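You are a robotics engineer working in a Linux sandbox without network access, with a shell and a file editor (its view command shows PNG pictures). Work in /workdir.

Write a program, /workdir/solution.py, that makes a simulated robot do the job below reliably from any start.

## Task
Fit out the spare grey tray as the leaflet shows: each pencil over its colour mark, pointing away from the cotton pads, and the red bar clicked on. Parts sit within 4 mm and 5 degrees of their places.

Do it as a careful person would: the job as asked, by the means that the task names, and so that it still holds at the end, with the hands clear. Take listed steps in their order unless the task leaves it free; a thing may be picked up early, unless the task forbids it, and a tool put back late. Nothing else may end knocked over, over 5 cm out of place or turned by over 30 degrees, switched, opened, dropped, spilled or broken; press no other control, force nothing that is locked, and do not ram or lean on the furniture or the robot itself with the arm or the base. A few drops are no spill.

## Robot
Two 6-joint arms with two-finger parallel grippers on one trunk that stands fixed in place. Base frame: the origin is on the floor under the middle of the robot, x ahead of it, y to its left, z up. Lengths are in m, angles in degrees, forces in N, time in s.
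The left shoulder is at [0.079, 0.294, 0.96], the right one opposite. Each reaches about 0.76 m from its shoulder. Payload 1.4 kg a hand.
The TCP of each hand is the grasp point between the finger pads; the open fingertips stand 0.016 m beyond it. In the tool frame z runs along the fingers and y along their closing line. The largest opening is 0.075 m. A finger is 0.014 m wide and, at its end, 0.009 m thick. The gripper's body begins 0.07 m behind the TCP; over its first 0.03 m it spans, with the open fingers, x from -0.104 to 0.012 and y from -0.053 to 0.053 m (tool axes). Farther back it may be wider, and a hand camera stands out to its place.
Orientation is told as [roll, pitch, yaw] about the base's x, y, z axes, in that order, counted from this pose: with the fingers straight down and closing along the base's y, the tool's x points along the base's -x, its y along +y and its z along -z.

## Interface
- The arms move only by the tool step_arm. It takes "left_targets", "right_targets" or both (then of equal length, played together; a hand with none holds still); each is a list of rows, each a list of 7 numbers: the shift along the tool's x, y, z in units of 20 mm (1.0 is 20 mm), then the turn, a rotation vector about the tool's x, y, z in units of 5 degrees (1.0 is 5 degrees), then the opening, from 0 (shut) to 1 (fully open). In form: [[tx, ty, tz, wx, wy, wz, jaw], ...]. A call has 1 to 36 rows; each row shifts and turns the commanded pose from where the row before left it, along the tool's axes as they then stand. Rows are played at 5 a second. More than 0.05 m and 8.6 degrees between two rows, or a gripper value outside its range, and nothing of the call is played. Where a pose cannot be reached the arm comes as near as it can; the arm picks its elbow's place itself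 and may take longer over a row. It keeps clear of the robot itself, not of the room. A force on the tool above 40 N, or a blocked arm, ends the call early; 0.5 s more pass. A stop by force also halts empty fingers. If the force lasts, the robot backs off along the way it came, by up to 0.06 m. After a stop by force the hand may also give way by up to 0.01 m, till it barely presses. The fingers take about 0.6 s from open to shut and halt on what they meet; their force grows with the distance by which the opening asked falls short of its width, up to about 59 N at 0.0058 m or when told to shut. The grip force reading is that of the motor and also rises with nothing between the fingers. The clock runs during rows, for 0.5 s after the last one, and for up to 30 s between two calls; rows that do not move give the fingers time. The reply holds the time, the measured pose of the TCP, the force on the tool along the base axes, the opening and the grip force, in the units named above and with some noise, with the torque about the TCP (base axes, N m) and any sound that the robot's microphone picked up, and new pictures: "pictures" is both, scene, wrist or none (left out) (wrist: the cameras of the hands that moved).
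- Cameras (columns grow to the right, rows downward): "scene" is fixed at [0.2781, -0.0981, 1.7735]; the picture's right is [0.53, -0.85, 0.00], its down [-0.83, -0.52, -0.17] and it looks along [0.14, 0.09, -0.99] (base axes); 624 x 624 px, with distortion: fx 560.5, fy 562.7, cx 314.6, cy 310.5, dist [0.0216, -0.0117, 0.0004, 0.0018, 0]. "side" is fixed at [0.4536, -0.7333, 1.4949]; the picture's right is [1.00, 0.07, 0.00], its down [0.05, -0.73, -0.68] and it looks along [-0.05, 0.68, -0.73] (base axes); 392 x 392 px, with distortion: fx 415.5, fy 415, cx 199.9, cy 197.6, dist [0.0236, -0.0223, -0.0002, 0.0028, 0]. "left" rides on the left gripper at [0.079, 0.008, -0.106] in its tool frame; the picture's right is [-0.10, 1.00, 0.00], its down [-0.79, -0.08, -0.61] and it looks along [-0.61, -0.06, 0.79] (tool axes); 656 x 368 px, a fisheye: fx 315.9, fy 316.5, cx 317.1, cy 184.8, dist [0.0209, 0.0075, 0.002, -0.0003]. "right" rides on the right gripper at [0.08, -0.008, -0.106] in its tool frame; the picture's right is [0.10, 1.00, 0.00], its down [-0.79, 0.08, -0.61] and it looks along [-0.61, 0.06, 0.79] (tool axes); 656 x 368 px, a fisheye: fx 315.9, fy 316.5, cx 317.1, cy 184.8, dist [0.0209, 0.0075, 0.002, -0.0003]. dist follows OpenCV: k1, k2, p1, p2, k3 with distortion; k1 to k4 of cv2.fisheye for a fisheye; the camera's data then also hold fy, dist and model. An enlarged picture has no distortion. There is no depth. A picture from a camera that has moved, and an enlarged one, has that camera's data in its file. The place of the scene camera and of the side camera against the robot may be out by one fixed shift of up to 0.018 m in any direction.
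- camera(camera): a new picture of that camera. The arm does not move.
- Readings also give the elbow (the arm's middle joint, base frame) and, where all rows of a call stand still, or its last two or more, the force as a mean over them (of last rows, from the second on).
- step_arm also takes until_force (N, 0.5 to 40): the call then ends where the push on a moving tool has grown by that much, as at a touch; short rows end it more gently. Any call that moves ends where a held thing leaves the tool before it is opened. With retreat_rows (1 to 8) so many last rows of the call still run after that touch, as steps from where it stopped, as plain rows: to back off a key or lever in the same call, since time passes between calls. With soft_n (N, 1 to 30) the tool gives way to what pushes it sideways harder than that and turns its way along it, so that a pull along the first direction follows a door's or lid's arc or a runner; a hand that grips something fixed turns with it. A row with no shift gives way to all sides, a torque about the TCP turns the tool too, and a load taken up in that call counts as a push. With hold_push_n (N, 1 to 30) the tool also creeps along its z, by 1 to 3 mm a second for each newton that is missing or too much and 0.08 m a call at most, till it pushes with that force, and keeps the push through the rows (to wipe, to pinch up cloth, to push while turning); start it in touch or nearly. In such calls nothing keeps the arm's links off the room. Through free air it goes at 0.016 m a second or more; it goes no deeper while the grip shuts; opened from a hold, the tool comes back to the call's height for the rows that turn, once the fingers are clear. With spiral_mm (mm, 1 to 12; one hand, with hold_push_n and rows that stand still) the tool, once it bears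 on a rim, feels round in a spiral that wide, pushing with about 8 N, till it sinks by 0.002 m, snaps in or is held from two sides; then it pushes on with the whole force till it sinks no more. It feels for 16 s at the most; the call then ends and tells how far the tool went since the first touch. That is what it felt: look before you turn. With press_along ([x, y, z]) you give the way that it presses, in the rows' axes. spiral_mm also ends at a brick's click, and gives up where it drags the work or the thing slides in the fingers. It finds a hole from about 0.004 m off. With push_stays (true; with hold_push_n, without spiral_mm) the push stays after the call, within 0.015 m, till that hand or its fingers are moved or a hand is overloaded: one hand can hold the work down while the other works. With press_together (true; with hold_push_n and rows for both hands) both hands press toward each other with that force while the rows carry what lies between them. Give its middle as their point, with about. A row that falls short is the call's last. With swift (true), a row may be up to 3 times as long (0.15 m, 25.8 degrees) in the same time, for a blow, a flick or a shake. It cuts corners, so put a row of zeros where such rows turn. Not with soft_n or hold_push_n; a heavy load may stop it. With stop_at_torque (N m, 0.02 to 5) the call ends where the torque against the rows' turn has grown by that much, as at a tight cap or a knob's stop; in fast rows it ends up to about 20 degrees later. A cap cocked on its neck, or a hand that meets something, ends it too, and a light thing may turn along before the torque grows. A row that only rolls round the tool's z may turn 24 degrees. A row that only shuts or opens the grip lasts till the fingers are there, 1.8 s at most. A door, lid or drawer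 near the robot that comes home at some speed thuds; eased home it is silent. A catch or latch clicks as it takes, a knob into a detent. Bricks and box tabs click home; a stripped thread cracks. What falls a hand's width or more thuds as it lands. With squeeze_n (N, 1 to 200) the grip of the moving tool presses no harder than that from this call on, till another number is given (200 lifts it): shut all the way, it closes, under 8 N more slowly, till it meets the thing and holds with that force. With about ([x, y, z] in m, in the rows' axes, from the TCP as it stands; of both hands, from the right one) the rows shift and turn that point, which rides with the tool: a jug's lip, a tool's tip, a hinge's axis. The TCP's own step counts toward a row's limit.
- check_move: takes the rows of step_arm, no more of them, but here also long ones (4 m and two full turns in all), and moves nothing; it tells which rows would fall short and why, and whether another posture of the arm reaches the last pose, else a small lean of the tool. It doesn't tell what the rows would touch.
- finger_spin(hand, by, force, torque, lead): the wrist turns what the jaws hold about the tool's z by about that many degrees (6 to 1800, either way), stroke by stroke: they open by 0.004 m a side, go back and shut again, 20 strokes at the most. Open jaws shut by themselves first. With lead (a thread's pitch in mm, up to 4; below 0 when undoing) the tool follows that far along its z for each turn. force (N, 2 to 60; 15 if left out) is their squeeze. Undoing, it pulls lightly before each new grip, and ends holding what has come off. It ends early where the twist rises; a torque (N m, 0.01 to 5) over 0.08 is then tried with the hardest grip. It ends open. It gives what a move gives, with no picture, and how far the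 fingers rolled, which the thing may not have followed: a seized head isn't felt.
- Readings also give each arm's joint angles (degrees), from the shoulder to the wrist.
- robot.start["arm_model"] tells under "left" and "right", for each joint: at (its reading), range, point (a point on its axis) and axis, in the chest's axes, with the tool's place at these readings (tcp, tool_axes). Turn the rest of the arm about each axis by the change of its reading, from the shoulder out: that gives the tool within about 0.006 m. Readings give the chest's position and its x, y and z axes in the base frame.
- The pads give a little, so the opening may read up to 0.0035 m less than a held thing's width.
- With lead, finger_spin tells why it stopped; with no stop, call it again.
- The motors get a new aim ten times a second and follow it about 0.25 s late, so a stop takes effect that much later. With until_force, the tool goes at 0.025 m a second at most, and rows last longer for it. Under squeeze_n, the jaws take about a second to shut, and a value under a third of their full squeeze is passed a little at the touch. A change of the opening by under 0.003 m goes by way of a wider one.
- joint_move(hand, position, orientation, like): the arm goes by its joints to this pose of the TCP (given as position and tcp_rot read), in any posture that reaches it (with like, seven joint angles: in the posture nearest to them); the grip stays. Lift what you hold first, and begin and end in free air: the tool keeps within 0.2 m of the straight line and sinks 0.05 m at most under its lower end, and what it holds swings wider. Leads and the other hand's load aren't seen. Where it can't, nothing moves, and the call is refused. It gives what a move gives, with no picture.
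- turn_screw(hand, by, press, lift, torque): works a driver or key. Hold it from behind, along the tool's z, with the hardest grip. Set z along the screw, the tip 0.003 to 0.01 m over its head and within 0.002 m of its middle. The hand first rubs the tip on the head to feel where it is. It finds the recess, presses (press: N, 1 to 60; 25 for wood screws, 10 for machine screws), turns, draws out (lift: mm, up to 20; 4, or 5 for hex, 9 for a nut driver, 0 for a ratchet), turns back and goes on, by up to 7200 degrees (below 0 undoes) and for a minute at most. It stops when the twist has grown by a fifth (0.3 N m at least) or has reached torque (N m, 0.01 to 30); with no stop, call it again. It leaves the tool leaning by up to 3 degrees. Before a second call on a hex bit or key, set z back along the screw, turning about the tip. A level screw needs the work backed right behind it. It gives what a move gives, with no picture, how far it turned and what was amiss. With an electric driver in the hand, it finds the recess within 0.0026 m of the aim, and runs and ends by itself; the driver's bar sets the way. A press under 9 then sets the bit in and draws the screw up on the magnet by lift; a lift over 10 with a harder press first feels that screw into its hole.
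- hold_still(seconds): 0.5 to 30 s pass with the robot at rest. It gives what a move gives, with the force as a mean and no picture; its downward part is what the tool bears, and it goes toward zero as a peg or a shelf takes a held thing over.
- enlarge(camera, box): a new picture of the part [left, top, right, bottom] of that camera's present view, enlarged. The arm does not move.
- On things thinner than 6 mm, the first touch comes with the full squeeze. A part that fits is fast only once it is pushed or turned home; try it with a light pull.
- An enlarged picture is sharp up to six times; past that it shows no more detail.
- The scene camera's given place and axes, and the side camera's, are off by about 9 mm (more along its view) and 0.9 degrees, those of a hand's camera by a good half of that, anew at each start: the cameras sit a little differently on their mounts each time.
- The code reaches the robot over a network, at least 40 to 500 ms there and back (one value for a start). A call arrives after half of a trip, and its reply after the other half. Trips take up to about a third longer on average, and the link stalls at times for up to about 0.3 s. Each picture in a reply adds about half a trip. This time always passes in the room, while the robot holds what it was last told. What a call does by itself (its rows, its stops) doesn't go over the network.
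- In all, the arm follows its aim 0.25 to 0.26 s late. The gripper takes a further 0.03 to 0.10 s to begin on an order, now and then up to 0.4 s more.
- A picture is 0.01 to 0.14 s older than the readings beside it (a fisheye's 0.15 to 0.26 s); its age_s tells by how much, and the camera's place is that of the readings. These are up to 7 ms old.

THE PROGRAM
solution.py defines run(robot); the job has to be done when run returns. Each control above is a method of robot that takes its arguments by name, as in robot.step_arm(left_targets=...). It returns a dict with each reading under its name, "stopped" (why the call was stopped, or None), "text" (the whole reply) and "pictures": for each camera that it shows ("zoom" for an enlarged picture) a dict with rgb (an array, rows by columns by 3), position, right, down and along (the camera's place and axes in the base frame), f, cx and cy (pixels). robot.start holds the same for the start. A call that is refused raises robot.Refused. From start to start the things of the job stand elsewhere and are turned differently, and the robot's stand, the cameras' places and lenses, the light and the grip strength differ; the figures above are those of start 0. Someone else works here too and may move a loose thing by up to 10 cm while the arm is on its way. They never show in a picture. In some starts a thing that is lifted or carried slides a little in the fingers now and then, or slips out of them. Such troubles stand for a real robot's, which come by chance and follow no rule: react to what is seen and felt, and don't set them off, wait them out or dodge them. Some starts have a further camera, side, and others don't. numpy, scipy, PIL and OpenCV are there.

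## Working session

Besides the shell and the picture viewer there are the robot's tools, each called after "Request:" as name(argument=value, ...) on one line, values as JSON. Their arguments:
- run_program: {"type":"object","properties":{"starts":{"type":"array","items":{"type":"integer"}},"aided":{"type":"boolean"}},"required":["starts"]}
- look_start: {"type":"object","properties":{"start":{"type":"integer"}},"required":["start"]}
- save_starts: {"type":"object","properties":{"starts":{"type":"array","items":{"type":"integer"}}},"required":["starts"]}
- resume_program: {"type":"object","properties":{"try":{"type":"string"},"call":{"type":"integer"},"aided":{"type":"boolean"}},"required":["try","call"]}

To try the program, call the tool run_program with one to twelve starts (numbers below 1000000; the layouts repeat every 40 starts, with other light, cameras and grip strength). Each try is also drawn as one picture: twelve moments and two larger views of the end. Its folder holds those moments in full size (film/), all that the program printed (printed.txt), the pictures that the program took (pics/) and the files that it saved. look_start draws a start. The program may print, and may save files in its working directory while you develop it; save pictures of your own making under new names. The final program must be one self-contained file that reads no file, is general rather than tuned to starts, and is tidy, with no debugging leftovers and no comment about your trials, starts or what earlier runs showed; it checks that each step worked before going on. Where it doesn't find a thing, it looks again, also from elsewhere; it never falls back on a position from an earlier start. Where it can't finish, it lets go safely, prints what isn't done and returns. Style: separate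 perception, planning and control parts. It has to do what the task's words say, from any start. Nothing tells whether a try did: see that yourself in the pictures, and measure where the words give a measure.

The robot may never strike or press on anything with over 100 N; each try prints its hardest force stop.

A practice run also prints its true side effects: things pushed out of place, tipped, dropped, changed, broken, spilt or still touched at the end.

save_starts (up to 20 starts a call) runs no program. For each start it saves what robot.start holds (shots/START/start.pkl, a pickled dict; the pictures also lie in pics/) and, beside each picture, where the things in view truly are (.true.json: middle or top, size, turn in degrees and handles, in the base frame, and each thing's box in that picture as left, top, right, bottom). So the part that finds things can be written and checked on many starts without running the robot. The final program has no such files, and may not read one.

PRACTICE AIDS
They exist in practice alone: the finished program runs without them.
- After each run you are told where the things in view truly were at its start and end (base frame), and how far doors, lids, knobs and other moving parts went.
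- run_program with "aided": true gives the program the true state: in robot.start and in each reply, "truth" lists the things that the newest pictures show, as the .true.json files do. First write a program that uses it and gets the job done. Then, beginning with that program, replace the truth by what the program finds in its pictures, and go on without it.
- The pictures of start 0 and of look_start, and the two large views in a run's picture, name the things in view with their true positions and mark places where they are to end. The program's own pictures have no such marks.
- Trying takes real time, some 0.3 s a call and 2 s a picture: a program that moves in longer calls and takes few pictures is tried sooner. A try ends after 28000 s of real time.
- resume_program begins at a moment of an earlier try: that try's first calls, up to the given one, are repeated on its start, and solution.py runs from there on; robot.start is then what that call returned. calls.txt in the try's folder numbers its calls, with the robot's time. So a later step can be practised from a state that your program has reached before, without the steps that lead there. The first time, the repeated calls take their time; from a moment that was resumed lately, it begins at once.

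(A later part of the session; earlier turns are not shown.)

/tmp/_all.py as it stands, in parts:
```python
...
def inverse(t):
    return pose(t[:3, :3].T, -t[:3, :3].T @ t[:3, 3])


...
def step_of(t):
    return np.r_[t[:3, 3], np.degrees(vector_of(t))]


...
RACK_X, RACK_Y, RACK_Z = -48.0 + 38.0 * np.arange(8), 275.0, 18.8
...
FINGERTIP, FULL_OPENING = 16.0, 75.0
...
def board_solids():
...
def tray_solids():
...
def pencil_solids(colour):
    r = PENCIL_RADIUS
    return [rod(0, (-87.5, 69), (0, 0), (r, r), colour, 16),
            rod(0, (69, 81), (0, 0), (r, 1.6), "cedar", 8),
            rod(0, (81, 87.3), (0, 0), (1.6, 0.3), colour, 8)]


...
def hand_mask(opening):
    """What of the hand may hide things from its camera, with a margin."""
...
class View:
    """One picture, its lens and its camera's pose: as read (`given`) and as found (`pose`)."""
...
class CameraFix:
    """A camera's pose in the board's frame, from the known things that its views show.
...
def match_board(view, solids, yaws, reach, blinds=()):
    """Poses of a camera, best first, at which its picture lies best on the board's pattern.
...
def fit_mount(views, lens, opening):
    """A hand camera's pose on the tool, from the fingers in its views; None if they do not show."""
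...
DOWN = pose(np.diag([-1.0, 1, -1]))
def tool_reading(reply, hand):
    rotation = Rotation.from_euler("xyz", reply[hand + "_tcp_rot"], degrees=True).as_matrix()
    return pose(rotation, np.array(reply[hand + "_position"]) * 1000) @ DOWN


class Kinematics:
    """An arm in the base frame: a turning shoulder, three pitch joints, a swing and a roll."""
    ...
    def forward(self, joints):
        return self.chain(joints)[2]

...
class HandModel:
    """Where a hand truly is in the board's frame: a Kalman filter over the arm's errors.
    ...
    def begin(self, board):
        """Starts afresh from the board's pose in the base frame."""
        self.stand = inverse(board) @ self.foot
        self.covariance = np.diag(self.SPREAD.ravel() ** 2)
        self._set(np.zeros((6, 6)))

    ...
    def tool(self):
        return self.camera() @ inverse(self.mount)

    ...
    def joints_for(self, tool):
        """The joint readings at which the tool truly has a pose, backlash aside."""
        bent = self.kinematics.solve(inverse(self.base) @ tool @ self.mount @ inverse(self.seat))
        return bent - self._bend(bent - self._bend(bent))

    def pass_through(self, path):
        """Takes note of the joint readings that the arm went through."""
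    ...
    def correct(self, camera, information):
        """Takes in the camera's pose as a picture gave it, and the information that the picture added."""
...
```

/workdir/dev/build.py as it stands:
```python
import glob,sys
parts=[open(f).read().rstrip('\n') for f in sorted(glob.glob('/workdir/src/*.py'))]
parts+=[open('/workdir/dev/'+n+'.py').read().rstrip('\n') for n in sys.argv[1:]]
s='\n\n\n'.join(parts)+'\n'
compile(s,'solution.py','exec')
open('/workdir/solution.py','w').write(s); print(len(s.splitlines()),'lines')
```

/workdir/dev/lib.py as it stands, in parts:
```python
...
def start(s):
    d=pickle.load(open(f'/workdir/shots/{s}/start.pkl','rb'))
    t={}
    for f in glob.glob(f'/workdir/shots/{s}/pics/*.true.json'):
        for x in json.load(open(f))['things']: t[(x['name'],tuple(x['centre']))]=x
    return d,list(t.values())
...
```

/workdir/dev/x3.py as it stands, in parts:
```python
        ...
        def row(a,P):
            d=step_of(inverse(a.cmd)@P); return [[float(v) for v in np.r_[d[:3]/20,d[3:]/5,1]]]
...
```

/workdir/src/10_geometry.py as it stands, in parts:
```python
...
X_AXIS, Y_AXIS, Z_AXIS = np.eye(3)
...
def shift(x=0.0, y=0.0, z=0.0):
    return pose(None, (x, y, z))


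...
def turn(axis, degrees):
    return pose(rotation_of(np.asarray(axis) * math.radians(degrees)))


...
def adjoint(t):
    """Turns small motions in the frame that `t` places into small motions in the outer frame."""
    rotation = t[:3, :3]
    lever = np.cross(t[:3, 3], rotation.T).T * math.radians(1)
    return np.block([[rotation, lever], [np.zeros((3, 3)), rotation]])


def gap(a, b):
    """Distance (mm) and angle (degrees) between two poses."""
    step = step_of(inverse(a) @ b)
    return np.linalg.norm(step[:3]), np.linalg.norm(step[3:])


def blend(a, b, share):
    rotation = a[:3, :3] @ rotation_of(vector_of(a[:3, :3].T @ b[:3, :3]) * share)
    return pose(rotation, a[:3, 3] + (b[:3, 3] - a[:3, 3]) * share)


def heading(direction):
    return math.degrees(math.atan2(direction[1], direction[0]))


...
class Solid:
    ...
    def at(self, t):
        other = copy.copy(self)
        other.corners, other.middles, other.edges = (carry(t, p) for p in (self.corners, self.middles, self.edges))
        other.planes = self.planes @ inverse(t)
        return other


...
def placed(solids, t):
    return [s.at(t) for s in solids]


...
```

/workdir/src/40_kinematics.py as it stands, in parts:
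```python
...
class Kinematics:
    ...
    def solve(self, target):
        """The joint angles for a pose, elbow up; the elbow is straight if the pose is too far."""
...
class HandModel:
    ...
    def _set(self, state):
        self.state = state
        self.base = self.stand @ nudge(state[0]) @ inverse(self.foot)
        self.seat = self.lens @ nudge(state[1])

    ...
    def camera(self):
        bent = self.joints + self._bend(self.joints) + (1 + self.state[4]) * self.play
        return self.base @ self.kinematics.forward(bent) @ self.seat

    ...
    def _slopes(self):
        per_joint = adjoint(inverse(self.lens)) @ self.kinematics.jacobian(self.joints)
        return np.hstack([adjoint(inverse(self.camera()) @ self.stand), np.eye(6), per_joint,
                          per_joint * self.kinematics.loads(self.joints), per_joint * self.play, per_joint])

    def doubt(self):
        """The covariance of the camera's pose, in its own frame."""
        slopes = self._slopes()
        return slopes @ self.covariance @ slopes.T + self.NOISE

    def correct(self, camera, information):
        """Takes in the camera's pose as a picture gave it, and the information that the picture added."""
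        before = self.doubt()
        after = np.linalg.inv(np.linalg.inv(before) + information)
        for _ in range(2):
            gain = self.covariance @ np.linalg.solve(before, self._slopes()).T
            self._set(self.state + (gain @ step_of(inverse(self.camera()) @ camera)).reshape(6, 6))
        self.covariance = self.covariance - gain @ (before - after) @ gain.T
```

```bash
cd /workdir && python - <<'EOF'
p='src/40_kinematics.py'; s=open(p).read()
s=s[:s.index('        before = self.doubt()\n')]+'''        for _ in range(2):
            before = self.doubt()
            gain = self.covariance @ np.linalg.solve(before, self._slopes()).T
            self._set(self.state + (gain @ step_of(inverse(self.camera()) @ camera)).reshape(6, 6))
        after = np.linalg.inv(np.linalg.inv(before) + information)
        covariance = self.covariance - gain @ (before - after) @ gain.T
        self.covariance = (covariance + covariance.T) / 2
'''
open(p,'w').write(s)
EOF
OMP_NUM_THREADS=1 python dev/t21.py 3 > /tmp/o3 2>&1 & OMP_NUM_THREADS=1 python dev/t21.py 8 > /tmp/o8 2>&1; wait; head -42 /tmp/o3; grep -A14 mount /tmp/o8
```

```text
mount [ 3.21 -2.46  0.13 -0.71  0.06 -0.14] 0.13781523704528809
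match 0.2
[ 2.01  4.82 -1.1  -0.29 -0.1   0.7 ] 0.8335067637877211 801
[-3.15 12.38  4.75 -0.31  1.73 -1.68] 0.8347193347193347 803
[ 8.52 -2.51 -6.82 -0.26 -1.93  3.07] 0.8355464759959143 818
[-10.9   20.67  11.19  -0.32   3.56  -4.06] 0.8335067637877211 801
left w 0.84 818 sur 1.4 [-52.24 -58.17  -4.6   -0.33  -0.31   0.6 ] [28.65 28.24 21.33  2.59  3.24  2.73] 1.6
left w 0.82 652 sur 2.4 [ 9.43 -3.26 -1.24  0.95  0.6   0.24] [5.75 6.5  4.35 0.72 0.78 0.23] 0.3
left w 0.80 371 sur 1.2 [ 0.27  2.27  1.86  0.28 -0.15 -0.15] [6.24 4.98 4.89 0.85 0.91 0.27] 0.2
left w 0.87 635 sur 1.6 [ 0.51  0.59 -0.48 -0.   -0.29 -0.04] [1.76 1.45 1.57 0.29 0.33 0.24] 0.2
left w 0.78 437 sur 1.3 [ 0.7   1.36 -0.99 -0.24 -0.01  0.  ] [2.81 2.46 1.62 0.46 0.37 0.26] 0.4
left w 0.84 677 sur 1.5 [ 0.49 -1.8   0.02  0.16  0.05  0.25] [1.55 1.38 1.3  0.25 0.37 0.25] 0.3
left w 0.80 814 sur 1.0 [-0.83 -0.12 -0.27 -0.13 -0.14  0.17] [1.68 1.22 1.34 0.29 0.4  0.23] 0.4
left w 0.83 517 sur 1.5 [ 0.18  1.26  1.39 -0.12  0.13 -0.21] [1.22 1.33 1.56 0.18 0.33 0.24] 0.2
left w 0.84 533 sur 0.8 [ 0.13  0.12 -0.43  0.12 -0.03 -0.02] [1.15 1.43 1.   0.35 0.23 0.23] 0.2
left w 0.79 459 sur 1.8 [ 2.14  0.37  0.72 -0.25 -0.01  0.23] [1.48 1.31 1.53 0.31 0.21 0.23] 0.4
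left w 0.85 673 sur 1.2 [-0.02  0.38 -0.34 -0.02  0.15 -0.12] [1.05 1.02 1.12 0.24 0.19 0.19] 0.1
left w 0.82 657 sur 0.7 [ 0.21  0.18 -0.11 -0.06 -0.    0.11] [1.26 0.82 0.82 0.17 0.3  0.22] 0.1
left w 0.79 577 sur 0.9 [ 0.03 -0.22 -0.37  0.03  0.06 -0.12] [1.04 1.34 0.81 0.3  0.2  0.23] 0.1
left w 0.83 466 sur 0.8 [-0.27  0.01 -0.33  0.06 -0.08 -0.05] [1.09 1.16 0.9  0.26 0.18 0.24] 0.1
left w 0.78 297 sur 0.9 [-0.11  0.82 -0.53 -0.09 -0.02  0.05] [1.43 1.48 1.42 0.19 0.31 0.23] 0.1
left w 0.88 501 sur 1.2 [-0.5   0.33  0.96 -0.11 -0.08  0.04] [1.36 1.26 1.34 0.24 0.23 0.24] 0.1
left w 0.88 598 sur 1.4 [-0.32  0.3  -0.59 -0.1   0.   -0.05] [1.04 1.37 0.97 0.28 0.2  0.22] 0.1
left w 0.86 646 sur 0.7 [-0.34 -0.39 -0.38  0.12 -0.11 -0.03] [1.16 1.06 1.16 0.24 0.21 0.21] 0.1
left w 0.71 521 sur 0.8 [-0.27 -0.18 -0.16  0.02  0.07  0.01] [1.28 1.43 0.82 0.26 0.21 0.23] 0.1
left w 0.86 579 sur 0.8 [ 0.33 -0.05  0.08  0.06  0.02 -0.11] [1.17 1.36 1.21 0.18 0.28 0.24] 0.1
left w 0.90 482 sur 1.0 [-0.49 -0.54  0.28  0.1  -0.07 -0.09] [1.06 1.2  1.11 0.28 0.18 0.22] 0.2
left w 0.88 516 sur 0.9 [-0.62  0.3  -0.73  0.05 -0.18 -0.12] [1.16 1.27 1.35 0.19 0.28 0.22] 0.1
left w 0.83 569 sur 0.9 [-0.31 -0.42 -0.4   0.   -0.09 -0.08] [1.43 1.17 0.87 0.19 0.26 0.23] 0.1
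left b 0.86 646 sur 0.8 [-0.26  0.65  0.26 -0.08  0.04 -0.12] [1.12 1.03 1.01 0.21 0.22 0.2 ] 0.1
left b 0.85 636 sur 1.1 [ 0.28 -0.24  0.28 -0.03  0.05  0.11] [0.61 0.61 0.56 0.11 0.13 0.12] 0.1
left b 0.84 619 sur 1.2 [-0.03 -0.32 -0.45  0.04 -0.04  0.04] [0.49 0.48 0.43 0.09 0.11 0.1 ] 0.1
left b 0.86 643 sur 1.2 [-0.59 -0.03 -0.05  0.03 -0.05 -0.07] [0.53 0.52 0.51 0.1  0.12 0.11] 0.1
left b 0.84 626 sur 0.6 [ 0.09 -0.11 -0.15  0.01  0.01 -0.01] [0.47 0.46 0.4  0.09 0.1  0.1 ] 0.1
left b 0.83 610 sur 1.1 [ 0.37  0.09  0.25 -0.03  0.08 -0.05] [0.52 0.5  0.5  0.1  0.11 0.1 ] 0.1
[[ 53.87 -63.34   3.39   0.08  -1.34   0.16]
 [  3.63   0.03  -0.73  -0.38  -0.01  -0.03]
 [  0.2    0.55   0.01  -0.14  -0.43  -0.65]
 [  0.     0.04   0.13   0.2    0.38   0.04]
 [  0.01  -0.12  -0.13  -0.19  -0.02  -0.31]
 [ -0.04   0.02  -0.06   0.06  -0.     0.09]]
mount [-1.66 -1.95  8.22 -0.76  0.02 -0.39] 0.1520068645477295
mount [-1.92 -1.07 -5.43 -0.56  0.1  -0.09] 0.20586395263671875
match 0.2
[ 0.83 -3.32 17.77 -2.    2.4   0.05] 0.7770897832817337 753
[-2.99  5.6  24.49 -1.96  4.24 -2.32] 0.7777777777777778 756
[  5.88 -15.17   8.85  -2.03   0.56   2.42] 0.7844374342797056 746
[ 12.67 -23.45   2.64  -2.06  -1.27   4.79] 0.7791537667698658 755
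left w 0.78 756 sur 2.3 [ 43.04 -34.87  14.4   -1.71  -2.18  -1.45] [28.68 28.35 21.27  2.89  2.95  2.73] 1.4
left w 0.79 663 sur 1.1 [ 0.4  -2.01  2.86 -0.1   0.7   0.02] [6.56 6.43 3.68 0.77 0.81 0.27] 0.2
left w 0.86 379 sur 0.8 [ 3.32 -0.51 -1.01 -0.08  0.45 -0.  ] [6.25 5.46 5.1  0.86 0.9  0.28] 0.1
left w 0.82 615 sur 1.3 [ 1.18  0.31 -0.12 -0.04 -0.14 -0.05] [1.75 1.48 1.54 0.32 0.32 0.24] 0.2
left w 0.80 446 sur 1.3 [ 3.11  1.34 -0.3   0.09 -0.04  0.04] [2.77 2.42 1.57 0.45 0.37 0.26] 0.3
left w 0.81 701 sur 1.0 [ 0.17  0.19  0.69 -0.06  0.   -0.13] [1.62 1.33 1.19 0.24 0.38 0.26] 0.1
left w 0.67 673 sur 1.5 [-0.71  0.02  0.48 -0.07 -0.09 -0.23] [1.85 1.05 1.28 0.24 0.48 0.23] 0.4
left w 0.84 535 sur 0.6 [ 0.53 -0.19  0.6  -0.03  0.1   0.08] [1.25 1.28 1.43 0.19 0.31 0.24] 0.2
left w 0.74 485 sur 1.3 [ 0.38  0.2  -0.79  0.13  0.05 -0.  ] [1.07 1.54 1.02 0.37 0.21 0.23] 0.2
--
mount [ 3.83 -1.9  -2.48 -0.97  0.23  0.29] 0.12787389755249023
match 0.2
[ 4.38 -8.04  0.05 -2.52 -0.52  0.48] 0.7659574468085106 648
[-0.68  4.9   9.89 -2.54  1.32 -1.88] 0.7752941176470588 659
[ 11.15 -20.78  -9.49  -2.53  -2.38   2.84] 0.7643540669856459 639
[ 35.96 -33.6  -19.02  -2.53  -4.23   5.2 ] 0.763095238095238 641
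right w 0.78 659 sur 1.5 [ 10.26 -48.97   1.99  -0.13  -2.54   0.72] [28.64 28.32 21.42  2.93  2.93  2.73] 1.3
right w 0.87 412 sur 1.0 [ 1.75  0.87  2.94 -0.7   0.49 -0.02] [5.3  5.3  6.21 0.82 0.91 0.29] 0.2
right w 0.65 539 sur 2.0 [ 1.76 -1.88  0.98 -0.3   0.13  0.22] [3.25 2.78 2.55 0.56 0.44 0.39] 0.2
right w 0.89 127 sur 1.3 [-2.8  -0.36  0.44  0.07 -0.33  0.08] [2.53 2.64 1.87 0.37 0.47 0.26] 0.1
right w 0.85 324 sur 1.4 [ 0.2   0.29  0.81  0.26 -0.15  0.14] [2.22 2.33 1.83 0.36 0.41 0.26] 0.2
right w 0.80 429 sur 1.4 [ 0.01  0.56 -0.05 -0.2  -0.23 -0.22] [1.63 1.86 1.66 0.44 0.29 0.25] 0.2
right w 0.57 57 sur 1.1 [ 1.1  -0.46  1.14  0.19  0.17 -0.04] [1.85 1.9  1.4  0.46 0.33 0.23] 0.1
right w 0.85 290 sur 0.7 [ 0.71 -0.53 -0.11  0.04  0.07  0.09] [1.8  1.2  1.01 0.22 0.36 0.24] 0.1
right w 0.85 329 sur 1.1 [-0.49 -0.16 -0.01  0.08 -0.12 -0.16] [1.3  0.96 0.96 0.21 0.31 0.22] 0.1
```

```bash
cd /workdir && cat > src/50_arm.py <<'EOF'
# ======================================================================
# Control: one arm
# ======================================================================


class Arm:
    """Moves a hand through true poses in the board's frame, leading each joint by its friction."""

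    FRICTION = np.array([0.3, 0.75, 0.42, 0.28, 0.46, 0.4])
    LEAST_STEP = np.array([0.04, 0.04, 0.05, 0.08, 0.1, 0.15])

    def __init__(self, robot, hand):
        self.robot, self.hand = robot, hand
        self.kinematics = Kinematics(robot.start, hand)
        self.command = tool_reading(robot.start, hand)
        lens = inverse(self.command) @ View(robot.start["pictures"][hand]).given
        self.model = HandModel(self.kinematics, lens, self.kinematics.solve(self.command))
        self.lead = np.array([-self.FRICTION, self.FRICTION])
        self.jaw = FULL_OPENING
        self._note(robot.start)

    @property
    def pose(self):
        return self.model.tool()

    def _note(self, reply, path=()):
        self.reply = reply
        self.opening = reply[self.hand + "_opening"] * 1000
        self.model.pass_through([*path, self.kinematics.solve(tool_reading(reply, self.hand))])

    def anchor(self):
        """Makes the commanded pose the one that the arm stands at."""
        self.command = tool_reading(self.reply, self.hand)
        angles = Rotation.from_matrix((self.command @ DOWN)[:3, :3]).as_euler("xyz", degrees=True)
        self._note(self.robot.joint_move(hand=self.hand, position=(self.command[:3, 3] / 1000).tolist(),
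                                         orientation=angles.tolist()))

    def play(self, commands, path=(), **options):
        """Plays commanded poses as rows. Tells whether all of them were played and reached."""
        rows = []
        for command in commands:
            step = step_of(inverse(self.command) @ command)
            rows.append(np.r_[step[:3] / 20, step[3:] / 5, self.jaw / FULL_OPENING].tolist())
            self.command = command
        for first in range(0, len(rows), 36):
            reply = self.robot.step_arm(**{self.hand + "_targets": rows[first:first + 36]}, **options)
            if reply["stopped"] or any("out of reach" in key for key in reply):
                self._note(reply)
                self.trouble = reply["stopped"] or "out of reach"
                self.anchor()
                return False
            self._note(reply, path[first:first + 36][:-1])
        return True

    def follow(self, path, learn=0.5, **options):
        """Takes the joint readings along a path, and learns from what is left how far to lead them."""
        joints, aim = self.model.joints, self.kinematics.solve(self.command)
        way, commands = np.zeros(6, int) - 1, []
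        for wanted in path:
            moving = np.abs(wanted - joints) > self.LEAST_STEP
            way = np.where(moving, wanted > joints, way)
            joints = np.where(moving, wanted, joints)
            aim = np.where(moving, joints + self.lead[way, np.arange(6)], aim)
            commands += between(commands[-1] if commands else self.command, self.kinematics.forward(aim), 48, 8.4)
        if not self.play(commands, path, **options):
            return False
        moved = np.flatnonzero(way >= 0)
        self.lead[way[moved], moved] += learn * np.clip(joints - self.model.joints, -0.4, 0.4)[moved]
        self.lead = np.clip(self.lead, self.FRICTION * [[-2.5], [0.1]], self.FRICTION * [[-0.1], [2.5]])
        return True

    def move(self, targets, pace=20.0, **options):
        """Goes in straight lines through true poses, `pace` mm a row."""
        poses = [self.pose]
        for target in targets:
            poses += between(poses[-1], target, pace, min(7.0, pace / 3))
        joints, play, path = self.model.joints, self.model.play, []
        for t in poses[1:]:
            link = self.model.joints_for(t)
            play = np.clip(play - (link - joints - play), -self.model.BACKLASH, self.model.BACKLASH)
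            joints = link - play
            path.append(joints)
        return self.follow(path, **options)

    def settle(self, target, tolerance=0.6):
        """Corrects what the readings tell the tool to be off a pose."""
        for _ in range(4):
            distance, angle = gap(self.pose, target)
            if distance + angle < tolerance or not self.move([target], 5.0, learn=0.8):
                break

    def set_jaw(self, opening, **options):
        self.jaw = float(np.clip(opening, 0, FULL_OPENING))
        return self.play([self.command], **options)

    def picture(self):
        """A picture from the hand at rest, with the camera's pose as the readings give it."""
        self.play([self.command], pictures="wrist")
        view = View(self.reply["pictures"][self.hand])
        view.pose = self.model.camera()
        return view
EOF
python - <<'EOF'
p='/workdir/src/10_geometry.py'; s=open(p).read()
s=s.replace('''def heading(direction):''','''def between(a, b, distance, angle):
    """Poses from after `a` up to `b`, in even steps no longer than a distance and an angle."""
    count = int(max(np.divide(gap(a, b), (distance, angle)))) + 1
    return [blend(a, b, (k + 1) / count) for k in range(count)]


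def heading(direction):''')
open(p,'w').write(s)
EOF
cat > dev/xc.py <<'EOF'
import pickle,time
np.set_printoptions(precision=2,suppress=True,linewidth=170)
def pr(*a): print(*a,file=open('out.txt','a'))
RACK=['yellow','purple','turquoise','red','pink','green','orange','blue']
def rack_solids():
    return sum([placed(pencil_solids(c),shift(x,RACK_Y,RACK_Z)@turn(Z_AXIS,90 if c in('turquoise','orange') else -90)) for c,x in zip(RACK,RACK_X)],[])
def tray_O(things):
    for x in things:
        if x['name']=='tray divider': return np.r_[np.array(x['centre'][:2])*1000-[175,120],748]
def xpose(x,y,z,yaw=0,lean=0): return shift(x,y,z)@turn(Z_AXIS,yaw)@turn(Y_AXIS,-lean)@DOWN
def xgo(a,t,**k):
    q0,q1=a.model.joints,a.model.joints_for(t); n=int(np.abs(q1-q0).max()/5)+1
    return a.follow([q0+(q1-q0)*(i+1)/n for i in range(n)],**k)
def xfix(a,S,first=False,tag=''):
    v=a.picture(); M=a.model
    if first: M.mount=fit_mount([v],M.lens,75)
    riders=placed(hand_mask(a.opening),inverse(M.mount)); g=v.pose; C=M.doubt()
    x=match_board(v,S,range(-9,10,3),100,placed(riders,g))[0] if first else g
    f=CameraFix([v],S,x,C,riders,25 if first else min(30,5+3*np.sqrt(np.trace(C[:3,:3])*4+np.trace(C[3:,3:])*30)))
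    pr('fix',tag,'%.2f'%f.share,f.count,adjoint(M.mount)@step_of(inverse(g)@f.pose))
    if f.share>.5: M.correct(f.pose,f.information)
    return v
EOF
cat > dev/x4.py <<'EOF'
def run(robot):
    O=tray_O(robot.start['truth']); S=board_solids()+tray_solids()+rack_solids()
    A={h:Arm(robot,h) for h in('left','right')}
    for h,s in(('left',1),('right',-1)):
        a=A[h]; a.model.begin(shift(*O)); a.anchor()
        xgo(a,shift(*-O)@xpose(60,s*560,1010,s*90))
    sc=robot.camera(camera='scene')
    a=A['right']; V=[]
    xgo(a,xpose(0,-50,250,30))
    for i,t in enumerate([xpose(0,-50,140,30),xpose(0,-50,100,90),xpose(20,-20,100,-30),xpose(-20,70,80,45,15)]):
        xgo(a,t); V.append(xfix(a,S,i==0))
    a.model.mount=fit_mount(V,a.model.lens,75)
    rng=np.random.default_rng(1)
    for i in range(8):
        t=xpose(rng.uniform(-50,50),rng.uniform(-110,40),50,rng.choice([0,90]),rng.choice([0,15]))
        xgo(a,shift(0,0,40)@t); e0=step_of(inverse(shift(0,0,40)@t)@a.pose)
        a.move([t],10); pr('arrive',e0,step_of(inverse(t)@a.pose))
        xfix(a,S); pr('  after fix',step_of(inverse(t)@a.pose))
        for k in range(3):
            a.move([t],5,learn=.8); pr('  settle',step_of(inverse(t)@a.pose),a.model.joints_for(t)-a.model.play-a.model.joints)
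        t=shift(0,0,-8)@t; a.move([t],3); pr('  down',step_of(inverse(t)@a.pose)); xfix(a,S); pr('  true',step_of(inverse(t)@a.pose),a.lead.ravel())
        a.move([shift(0,0,40)@t])
    # finger thickness in the eraser pocket
    a.set_jaw(3,squeeze_n=10)
    t=xpose(-35,76.5,16+6.,0,15); xgo(a,shift(0,0,50)@t); a.move([shift(0,0,20)@t],10); xfix(a,S); a.settle(shift(0,0,12)@t); a.move([t],3); a.settle(t)
    pr('in pocket',step_of(inverse(t)@a.pose),a.opening)
    for o in (7,11,15,19,23,27):
        a.set_jaw(o); a.play([a.command]*2); pr(o,a.opening,a.reply['right_grip_force'],step_of(inverse(t)@a.pose))
    xfix(a,S)
    a.set_jaw(5); a.move([shift(0,0,60)@t]); a.set_jaw(75)
    pickle.dump(a.reply['text'],open('text.pkl','wb'))
EOF
python dev/build.py xc x4
```

```text
1278 lines
```

Request:
run_program(starts=[0], aided=true)

```text
start 0: the program ran to its end; ended at 174 s after 115 calls; force stops 0; side effects: pt tray is still touched; picture: runs/010_start0/film.png
truly, at the start (base frame, m): tray divider middle [0.531, 0.025, 0.761], turned -90.0 degrees; pencil rest middle [0.559, -0.342, 0.757], turned -174.0 degrees; pencil rest middle [0.585, -0.123, 0.757], turned -85.0 degrees; carmine studio pencil middle [0.422, 0.18, 0.767], turned -90.0 degrees; tangerine studio pencil middle [0.536, 0.18, 0.767], turned 90.0 degrees; lemon studio pencil middle [0.308, 0.18, 0.767], turned -90.0 degrees; leaf studio pencil middle [0.498, 0.18, 0.767], turned -90.0 degrees; turquoise studio pencil middle [0.384, 0.18, 0.767], turned 90.0 degrees; cobalt studio pencil middle [0.574, 0.18, 0.767], turned -90.0 degrees; plum studio pencil middle [0.346, 0.18, 0.767], turned -90.0 degrees; blush studio pencil middle [0.46, 0.18, 0.767], turned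 -90.0 degrees; banded cotton pad bundle middle [0.299, -0.408, 0.76], turned 48.0 degrees; pink block eraser middle [0.576, -0.173, 0.755], turned -52.0 degrees; green block eraser middle [0.452, -0.388, 0.755], turned -61.0 degrees; clip bar middle [0.603, -0.073, 0.757], turned 96.0 degrees; pencil project board middle [0.441, -0.06, 0.754], turned -90.0 degrees
truly, at the end (base frame, m): tray divider middle [0.531, 0.026, 0.761], turned -90.0 degrees; pencil rest middle [0.559, -0.341, 0.757], turned -174.0 degrees; pencil rest middle [0.585, -0.122, 0.757], turned -85.0 degrees; carmine studio pencil middle [0.422, 0.181, 0.767], turned -90.0 degrees; tangerine studio pencil middle [0.536, 0.181, 0.767], turned 90.0 degrees; lemon studio pencil middle [0.308, 0.181, 0.767], turned -90.0 degrees; leaf studio pencil middle [0.498, 0.181, 0.767], turned -90.0 degrees; turquoise studio pencil middle [0.384, 0.181, 0.767], turned 90.0 degrees; cobalt studio pencil middle [0.574, 0.181, 0.767], turned -90.0 degrees; plum studio pencil middle [0.346, 0.181, 0.767], turned -90.0 degrees; blush studio pencil middle [0.46, 0.181, 0.767], turned -90.0 degrees; banded cotton pad bundle middle [0.299, -0.407, 0.759], turned 49.0 degrees; pink block eraser middle [0.576, -0.172, 0.755], turned -52.0 degrees; green block eraser middle [0.451, -0.387, 0.755], turned -61.0 degrees; clip bar middle [0.603, -0.072, 0.757], turned 96.0 degrees; spare grey tray middle [0.352, -0.09, 0.812], turned -89.0 degrees
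```

```bash
cd /workdir && cat runs/010_start0/out.txt; tail -22 runs/010_start0/calls.txt | cut -c1-250; python -c "
import pickle;print(pickle.load(open('runs/010_start0/text.pkl','rb')))"
```

```text
fix  0.82 517 [ 2.72  9.47 -0.91  2.06 -5.11 -3.27]
fix  0.74 227 [ 3.89 -3.19 -0.95 -0.22  0.23  0.13]
fix  0.88 589 [ 1.81  1.64  1.46  0.32  0.11 -0.07]
fix  0.85 465 [-1.12 -2.25 -0.42  0.47  0.07  0.11]
arrive [ 0.81  1.68 -0.98 -0.04 -0.45 -0.03] [ 0.61 -0.25  0.35 -0.06 -0.16 -0.12]
fix  0.86 765 [ 1.38 -1.21  1.15  0.14  0.27  0.12]
  after fix [ 1.88 -1.58  1.49  0.08  0.11  0.  ]
  settle [ 1.33 -1.43  1.18  0.17  0.24 -0.01] [ 0.04  0.01 -0.35  0.05 -0.01  0.06]
  settle [ 0.04  0.37  0.43  0.05  0.05 -0.13] [-0.07 -0.14  0.15 -0.07 -0.01  0.07]
  settle [ 0.44  0.98  0.33 -0.13  0.15 -0.28] [-0.08 -0.14  0.15 -0.05  0.19  0.19]
  down [ 1.47 -0.35  2.21  0.26  0.55 -0.11]
fix  0.89 772 [ 0.4   0.13 -0.52 -0.06  0.05 -0.01]
  true [ 2.09 -0.16  2.09  0.19  0.69 -0.12] [-0.16 -1.01 -0.77 -0.5  -0.29 -0.35  0.07  0.66  0.6   0.44  0.13  0.36]
arrive [-1.28  0.96 -1.05  0.25 -0.02 -0.25] [-0.16  0.43 -1.33  0.26 -0.12 -0.21]
fix  0.85 349 [ 1.35  0.82  0.   -0.02  0.17  0.02]
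  after fix [ 1.19  1.25 -1.32  0.24  0.05 -0.19]
  settle [ 1.52  2.4   1.26 -0.26  0.14  0.13] [ 0.05  0.15 -0.59  0.17 -0.02 -0.09]
  settle [ 0.19  0.33  0.82 -0.15 -0.04  0.01] [ 0.05 -0.1  -0.03  0.03  0.09  0.03]
  settle [-0.54 -1.9  -2.3   0.24 -0.15 -0.  ] [ 0.05  0.1   0.43 -0.25  0.04  0.07]
  down [ 0.17 -0.06  0.69  0.02 -0.01 -0.08]
fix  0.86 360 [ 0.28 -0.22 -0.18  0.05  0.03  0.03]
  true [ 0.5  -0.17  0.58  0.05  0.02 -0.09] [-0.3  -0.67 -0.91 -0.2  -0.3  -0.3   0.07  0.88  0.15  0.5   0.12  0.29]
arrive [-1.26  0.53  1.16 -0.11  0.28  0.01] [ 0.35  1.34  1.18 -0.13  0.12  0.01]
fix  0.81 244 [ 0.9  -0.23 -1.29  0.17  0.08  0.04]
  after fix [1.49 1.11 0.41 0.12 0.2  0.03]
  settle [ 0.26  1.08  0.71 -0.1  -0.19  0.05] [ 0.03  0.08 -0.33  0.24  0.2  -0.01]
  settle [ 0.26 -0.81  0.17  0.11  0.01 -0.02] [ 0.03 -0.07  0.06  0.11 -0.03  0.05]
  settle [ 0.68  0.37  0.1  -0.18  0.11 -0.05] [ 0.03 -0.07  0.06 -0.2  -0.03  0.15]
  down [-0.67 -0.71 -2.52  0.13 -0.   -0.08]
fix  0.79 244 [-0.97 -0.54 -1.12  0.21 -0.1  -0.06]
  true [-1.72 -1.2  -3.61  0.34 -0.1  -0.14] [-0.43 -0.77 -1.   -0.35 -0.33 -0.43  0.08  1.08  0.29  0.54  0.09  0.21]
arrive [ 0.74 -2.22  0.1   0.15 -0.56  0.08] [ 1.08  1.96  2.35 -0.35  0.14  0.12]
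fix  0.73 232 [-0.15  0.19 -1.19  0.04 -0.13  0.08]
  after fix [ 0.95  2.16  1.23 -0.32  0.02  0.19]
  settle [ 1.44  1.27  1.63 -0.43  0.44 -0.01] [-0.05 -0.38  0.11 -0.3  -0.07  0.09]
  settle [-0.86 -0.1  -0.41  0.01 -0.09 -0.06] [-0.05  0.01  0.11 -0.08  0.03 -0.01]
  settle [-0.19  0.65 -0.22 -0.09 -0.09 -0.01] [-0.01  0.07 -0.08 -0.04  0.1  -0.01]
  down [ 0.53 -0.15  1.19 -0.04  0.23  0.3 ]
fix  0.67 204 [ 0.23  0.01 -0.23 -0.01 -0.01  0.08]
  true [ 0.74 -0.17  0.96 -0.04  0.21  0.39] [-0.3  -0.66 -0.87 -0.16 -0.23 -0.36  0.2   0.82  0.15  0.45  0.14  0.24]
arrive [ 0.48  1.93  0.79 -0.04  0.01 -0.3 ] [-0.3  -0.39 -1.19  0.03  0.08  0.07]
fix  0.84 832 [ 0.64  0.61 -0.24 -0.    0.11 -0.1 ]
  after fix [ 0.43  0.16 -1.37  0.04  0.2  -0.03]
  settle [ 0.29 -0.22  0.38  0.07 -0.04  0.11] [-0.02  0.07 -0.15  0.11 -0.07 -0.13]
  settle [ 1.25 -0.58  0.64 -0.02  0.36 -0.01] [ 0.07 -0.04 -0.12 -0.1   0.2   0.07]
  settle [-1.48  0.41 -0.25 -0.18 -0.21 -0.08] [ 0.07 -0.04  0.13  0.14  0.06  0.15]
  down [ 0.16 -0.51  0.15  0.15  0.23 -0.04]
fix  0.81 806 [-0.74  0.01 -0.44  0.04 -0.12 -0.04]
  true [-0.62 -0.48 -0.3   0.18  0.1  -0.07] [-0.29 -0.61 -0.8  -0.28 -0.05 -0.3   0.16  0.76  0.32  0.53  0.12  0.27]
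arrive [1.35 0.55 1.01 0.36 0.22 0.04] [ 1.65 -1.23 -0.21  0.16  0.2  -0.06]
fix  0.87 665 [ 1.16  0.35 -0.41 -0.09  0.14 -0.02]
  after fix [ 2.94 -0.99 -0.55  0.07  0.36 -0.07]
  settle [-0.04  0.05  0.75 -0.01  0.13  0.17] [ 0.03 -0.16  0.08 -0.03  0.06 -0.13]
  settle [ 0.12 -0.08  1.23 -0.06  0.02  0.05] [ 0.03 -0.16 -0.11  0.24  0.06 -0.02]
  settle [-0.16 -0.2  -1.37 -0.02 -0.26  0.01] [-0.    0.33 -0.16  0.08 -0.03 -0.  ]
  down [-1.31  0.05 -0.84 -0.08 -0.48 -0.11]
fix  0.88 641 [ 0.43  0.34 -0.51 -0.04  0.03 -0.07]
  true [-0.78  0.38 -1.   -0.11 -0.38 -0.2 ] [-0.31 -0.41 -1.02 -0.27 -0.12 -0.31  0.04  0.9   0.04  0.62  0.09  0.14]
arrive [-2.23 -1.11  0.44 -0.45  0.12  0.07] [1.23 1.22 0.68 0.03 0.33 0.09]
fix  0.83 703 [ 1.11  0.42 -1.5   0.04  0.08  0.01]
  after fix [ 2.36  1.63 -0.72  0.07  0.41  0.1 ]
  settle [ 2.71  0.95  0.59  0.03  0.21 -0.13] [-0.33  0.   -0.3   0.09  0.01 -0.23]
  settle [ 0.95 -0.97 -0.12  0.19  0.3   0.06] [ 0.08 -0.    0.02 -0.34  0.   -0.03]
  settle [-2.51  0.47 -0.63 -0.04 -0.21  0.08] [ 0.08 -0.02  0.41 -0.18 -0.    0.01]
  down [-0.71 -0.28 -0.57 -0.1  -0.37 -0.22]
fix  0.85 709 [ 0.21  0.45 -0.24 -0.03  0.06  0.01]
  true [-0.57 -0.03 -0.78 -0.05 -0.34 -0.21] [-0.47 -0.45 -0.97 -0.29 -0.12 -0.52  0.04  0.96  0.04  0.39  0.34  0.13]
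arrive [-0.12 -1.5   0.92 -0.2  -0.4   0.01] [ 0.58 -0.88  2.01  0.32  0.22  0.25]
fix  0.80 763 [-0.14 -0.13  0.05  0.04  0.01 -0.  ]
  after fix [ 0.61 -1.12  2.11  0.36  0.25  0.24]
  settle [ 2.08 -1.9   2.04  0.29  0.21 -0.11] [ 0.07 -0.24 -0.38  0.27 -0.15  0.13]
  settle [-0.72  0.59 -0.46 -0.04  0.07 -0.01] [-0.   -0.11  0.29 -0.26  0.04  0.01]
  settle [-2.11  1.78 -1.36 -0.32 -0.32  0.  ] [-0.07  0.12  0.29 -0.01  0.07 -0.01]
  down [ 2.14 -1.01  1.39  0.32  0.23  0.11]
fix  0.80 773 [ 0.16  0.28 -0.34 -0.03  0.04 -0.03]
  true [ 2.33 -0.73  1.21  0.3   0.28  0.11] [-0.32 -0.49 -0.82 -0.29 -0.26 -0.41  0.18  0.83  0.16  0.33  0.2   0.07]
fix  0.84 813 [-0.5  -0.32  0.96  0.05  0.04 -0.1 ]
in pocket [ 0.43 -0.48 -1.74 -0.01  0.05 -0.02] 4.0
7 6.0 0.0 [-0.79  1.06 -1.55 -0.38 -0.23  0.06]
11 9.799999999999999 0.1 [-0.9   0.94 -1.56 -0.35 -0.28  0.07]
15 11.9 0.0 [-1.03  0.93 -1.56 -0.34 -0.31  0.07]
19 13.5 0.1 [-1.15  0.96 -1.51 -0.31 -0.32  0.07]
23 15.100000000000001 0.2 [-1.21  0.9  -1.53 -0.34 -0.29  0.1 ]
27 18.4 0.1 [-0.99  0.04 -1.64 -0.14 -0.22 -0.  ]
fix  0.79 700 [-0.52 -1.24 -0.22  0.13 -0.03  0.12]
94 132.8 s step_arm
95 134.4 s step_arm
96 135.2 s step_arm
97 136.0 s step_arm
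98 136.8 s step_arm
99 137.6 s step_arm
100 138.9 s step_arm
101 139.9 s step_arm
102 140.9 s step_arm
103 141.9 s step_arm
104 142.9 s step_arm
105 143.9 s step_arm
106 149.5 s step_arm
107 150.5 s step_arm
108 156.1 s step_arm
109 157.1 s step_arm
110 162.7 s step_arm
111 163.7 s step_arm
112 164.5 s step_arm
113 166.7 s step_arm
114 167.9 s step_arm
115 173.5 s step_arm
time_s: 173.5
left_position: [0.0575, 0.5604, 1.0123]
left_tcp_rot: [-0.1, -0.8, 89.8]
left_wrist_force: [0.0, 1.5, -0.7]
left_mean force: [-0.19, 0.33, 0.01]
left_wrist_torque: [0.02, -0.02, 0.03]
left_opening: 0.0749
left_grip_force: 0.2
left_joint angles: [-90.5, 6.7, 0.0, 90.0, 82.5, 89.9, -0.7]
left_elbow: [0.0613, 0.3514, 1.224]
right_position: [0.3196, -0.0268, 0.8252]
right_tcp_rot: [-0.4, -10.2, -2.1]
right_wrist_force: [-0.3, -0.8, -2.4]
right_mean force: [0.31, 0.13, -2.64]
right_wrist_torque: [0.13, 0.07, -0.01]
right_opening: 0.0179
right_grip_force: 0.0
right_joint angles: [45.1, 30.7, 0.0, 100.7, 42.0, 97.8, 46.8]
right_elbow: [0.1669, -0.1902, 1.1852]
right joints allow a turn about the tool's z of: [70.0, -170.0]
chest position: [0.0, -0.0001, 0.9598]
chest axes: [[1.0, 0.0, 0.0], [0.0, 1.0, 0.0], [0.0, 0.0, 1.0]]
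```

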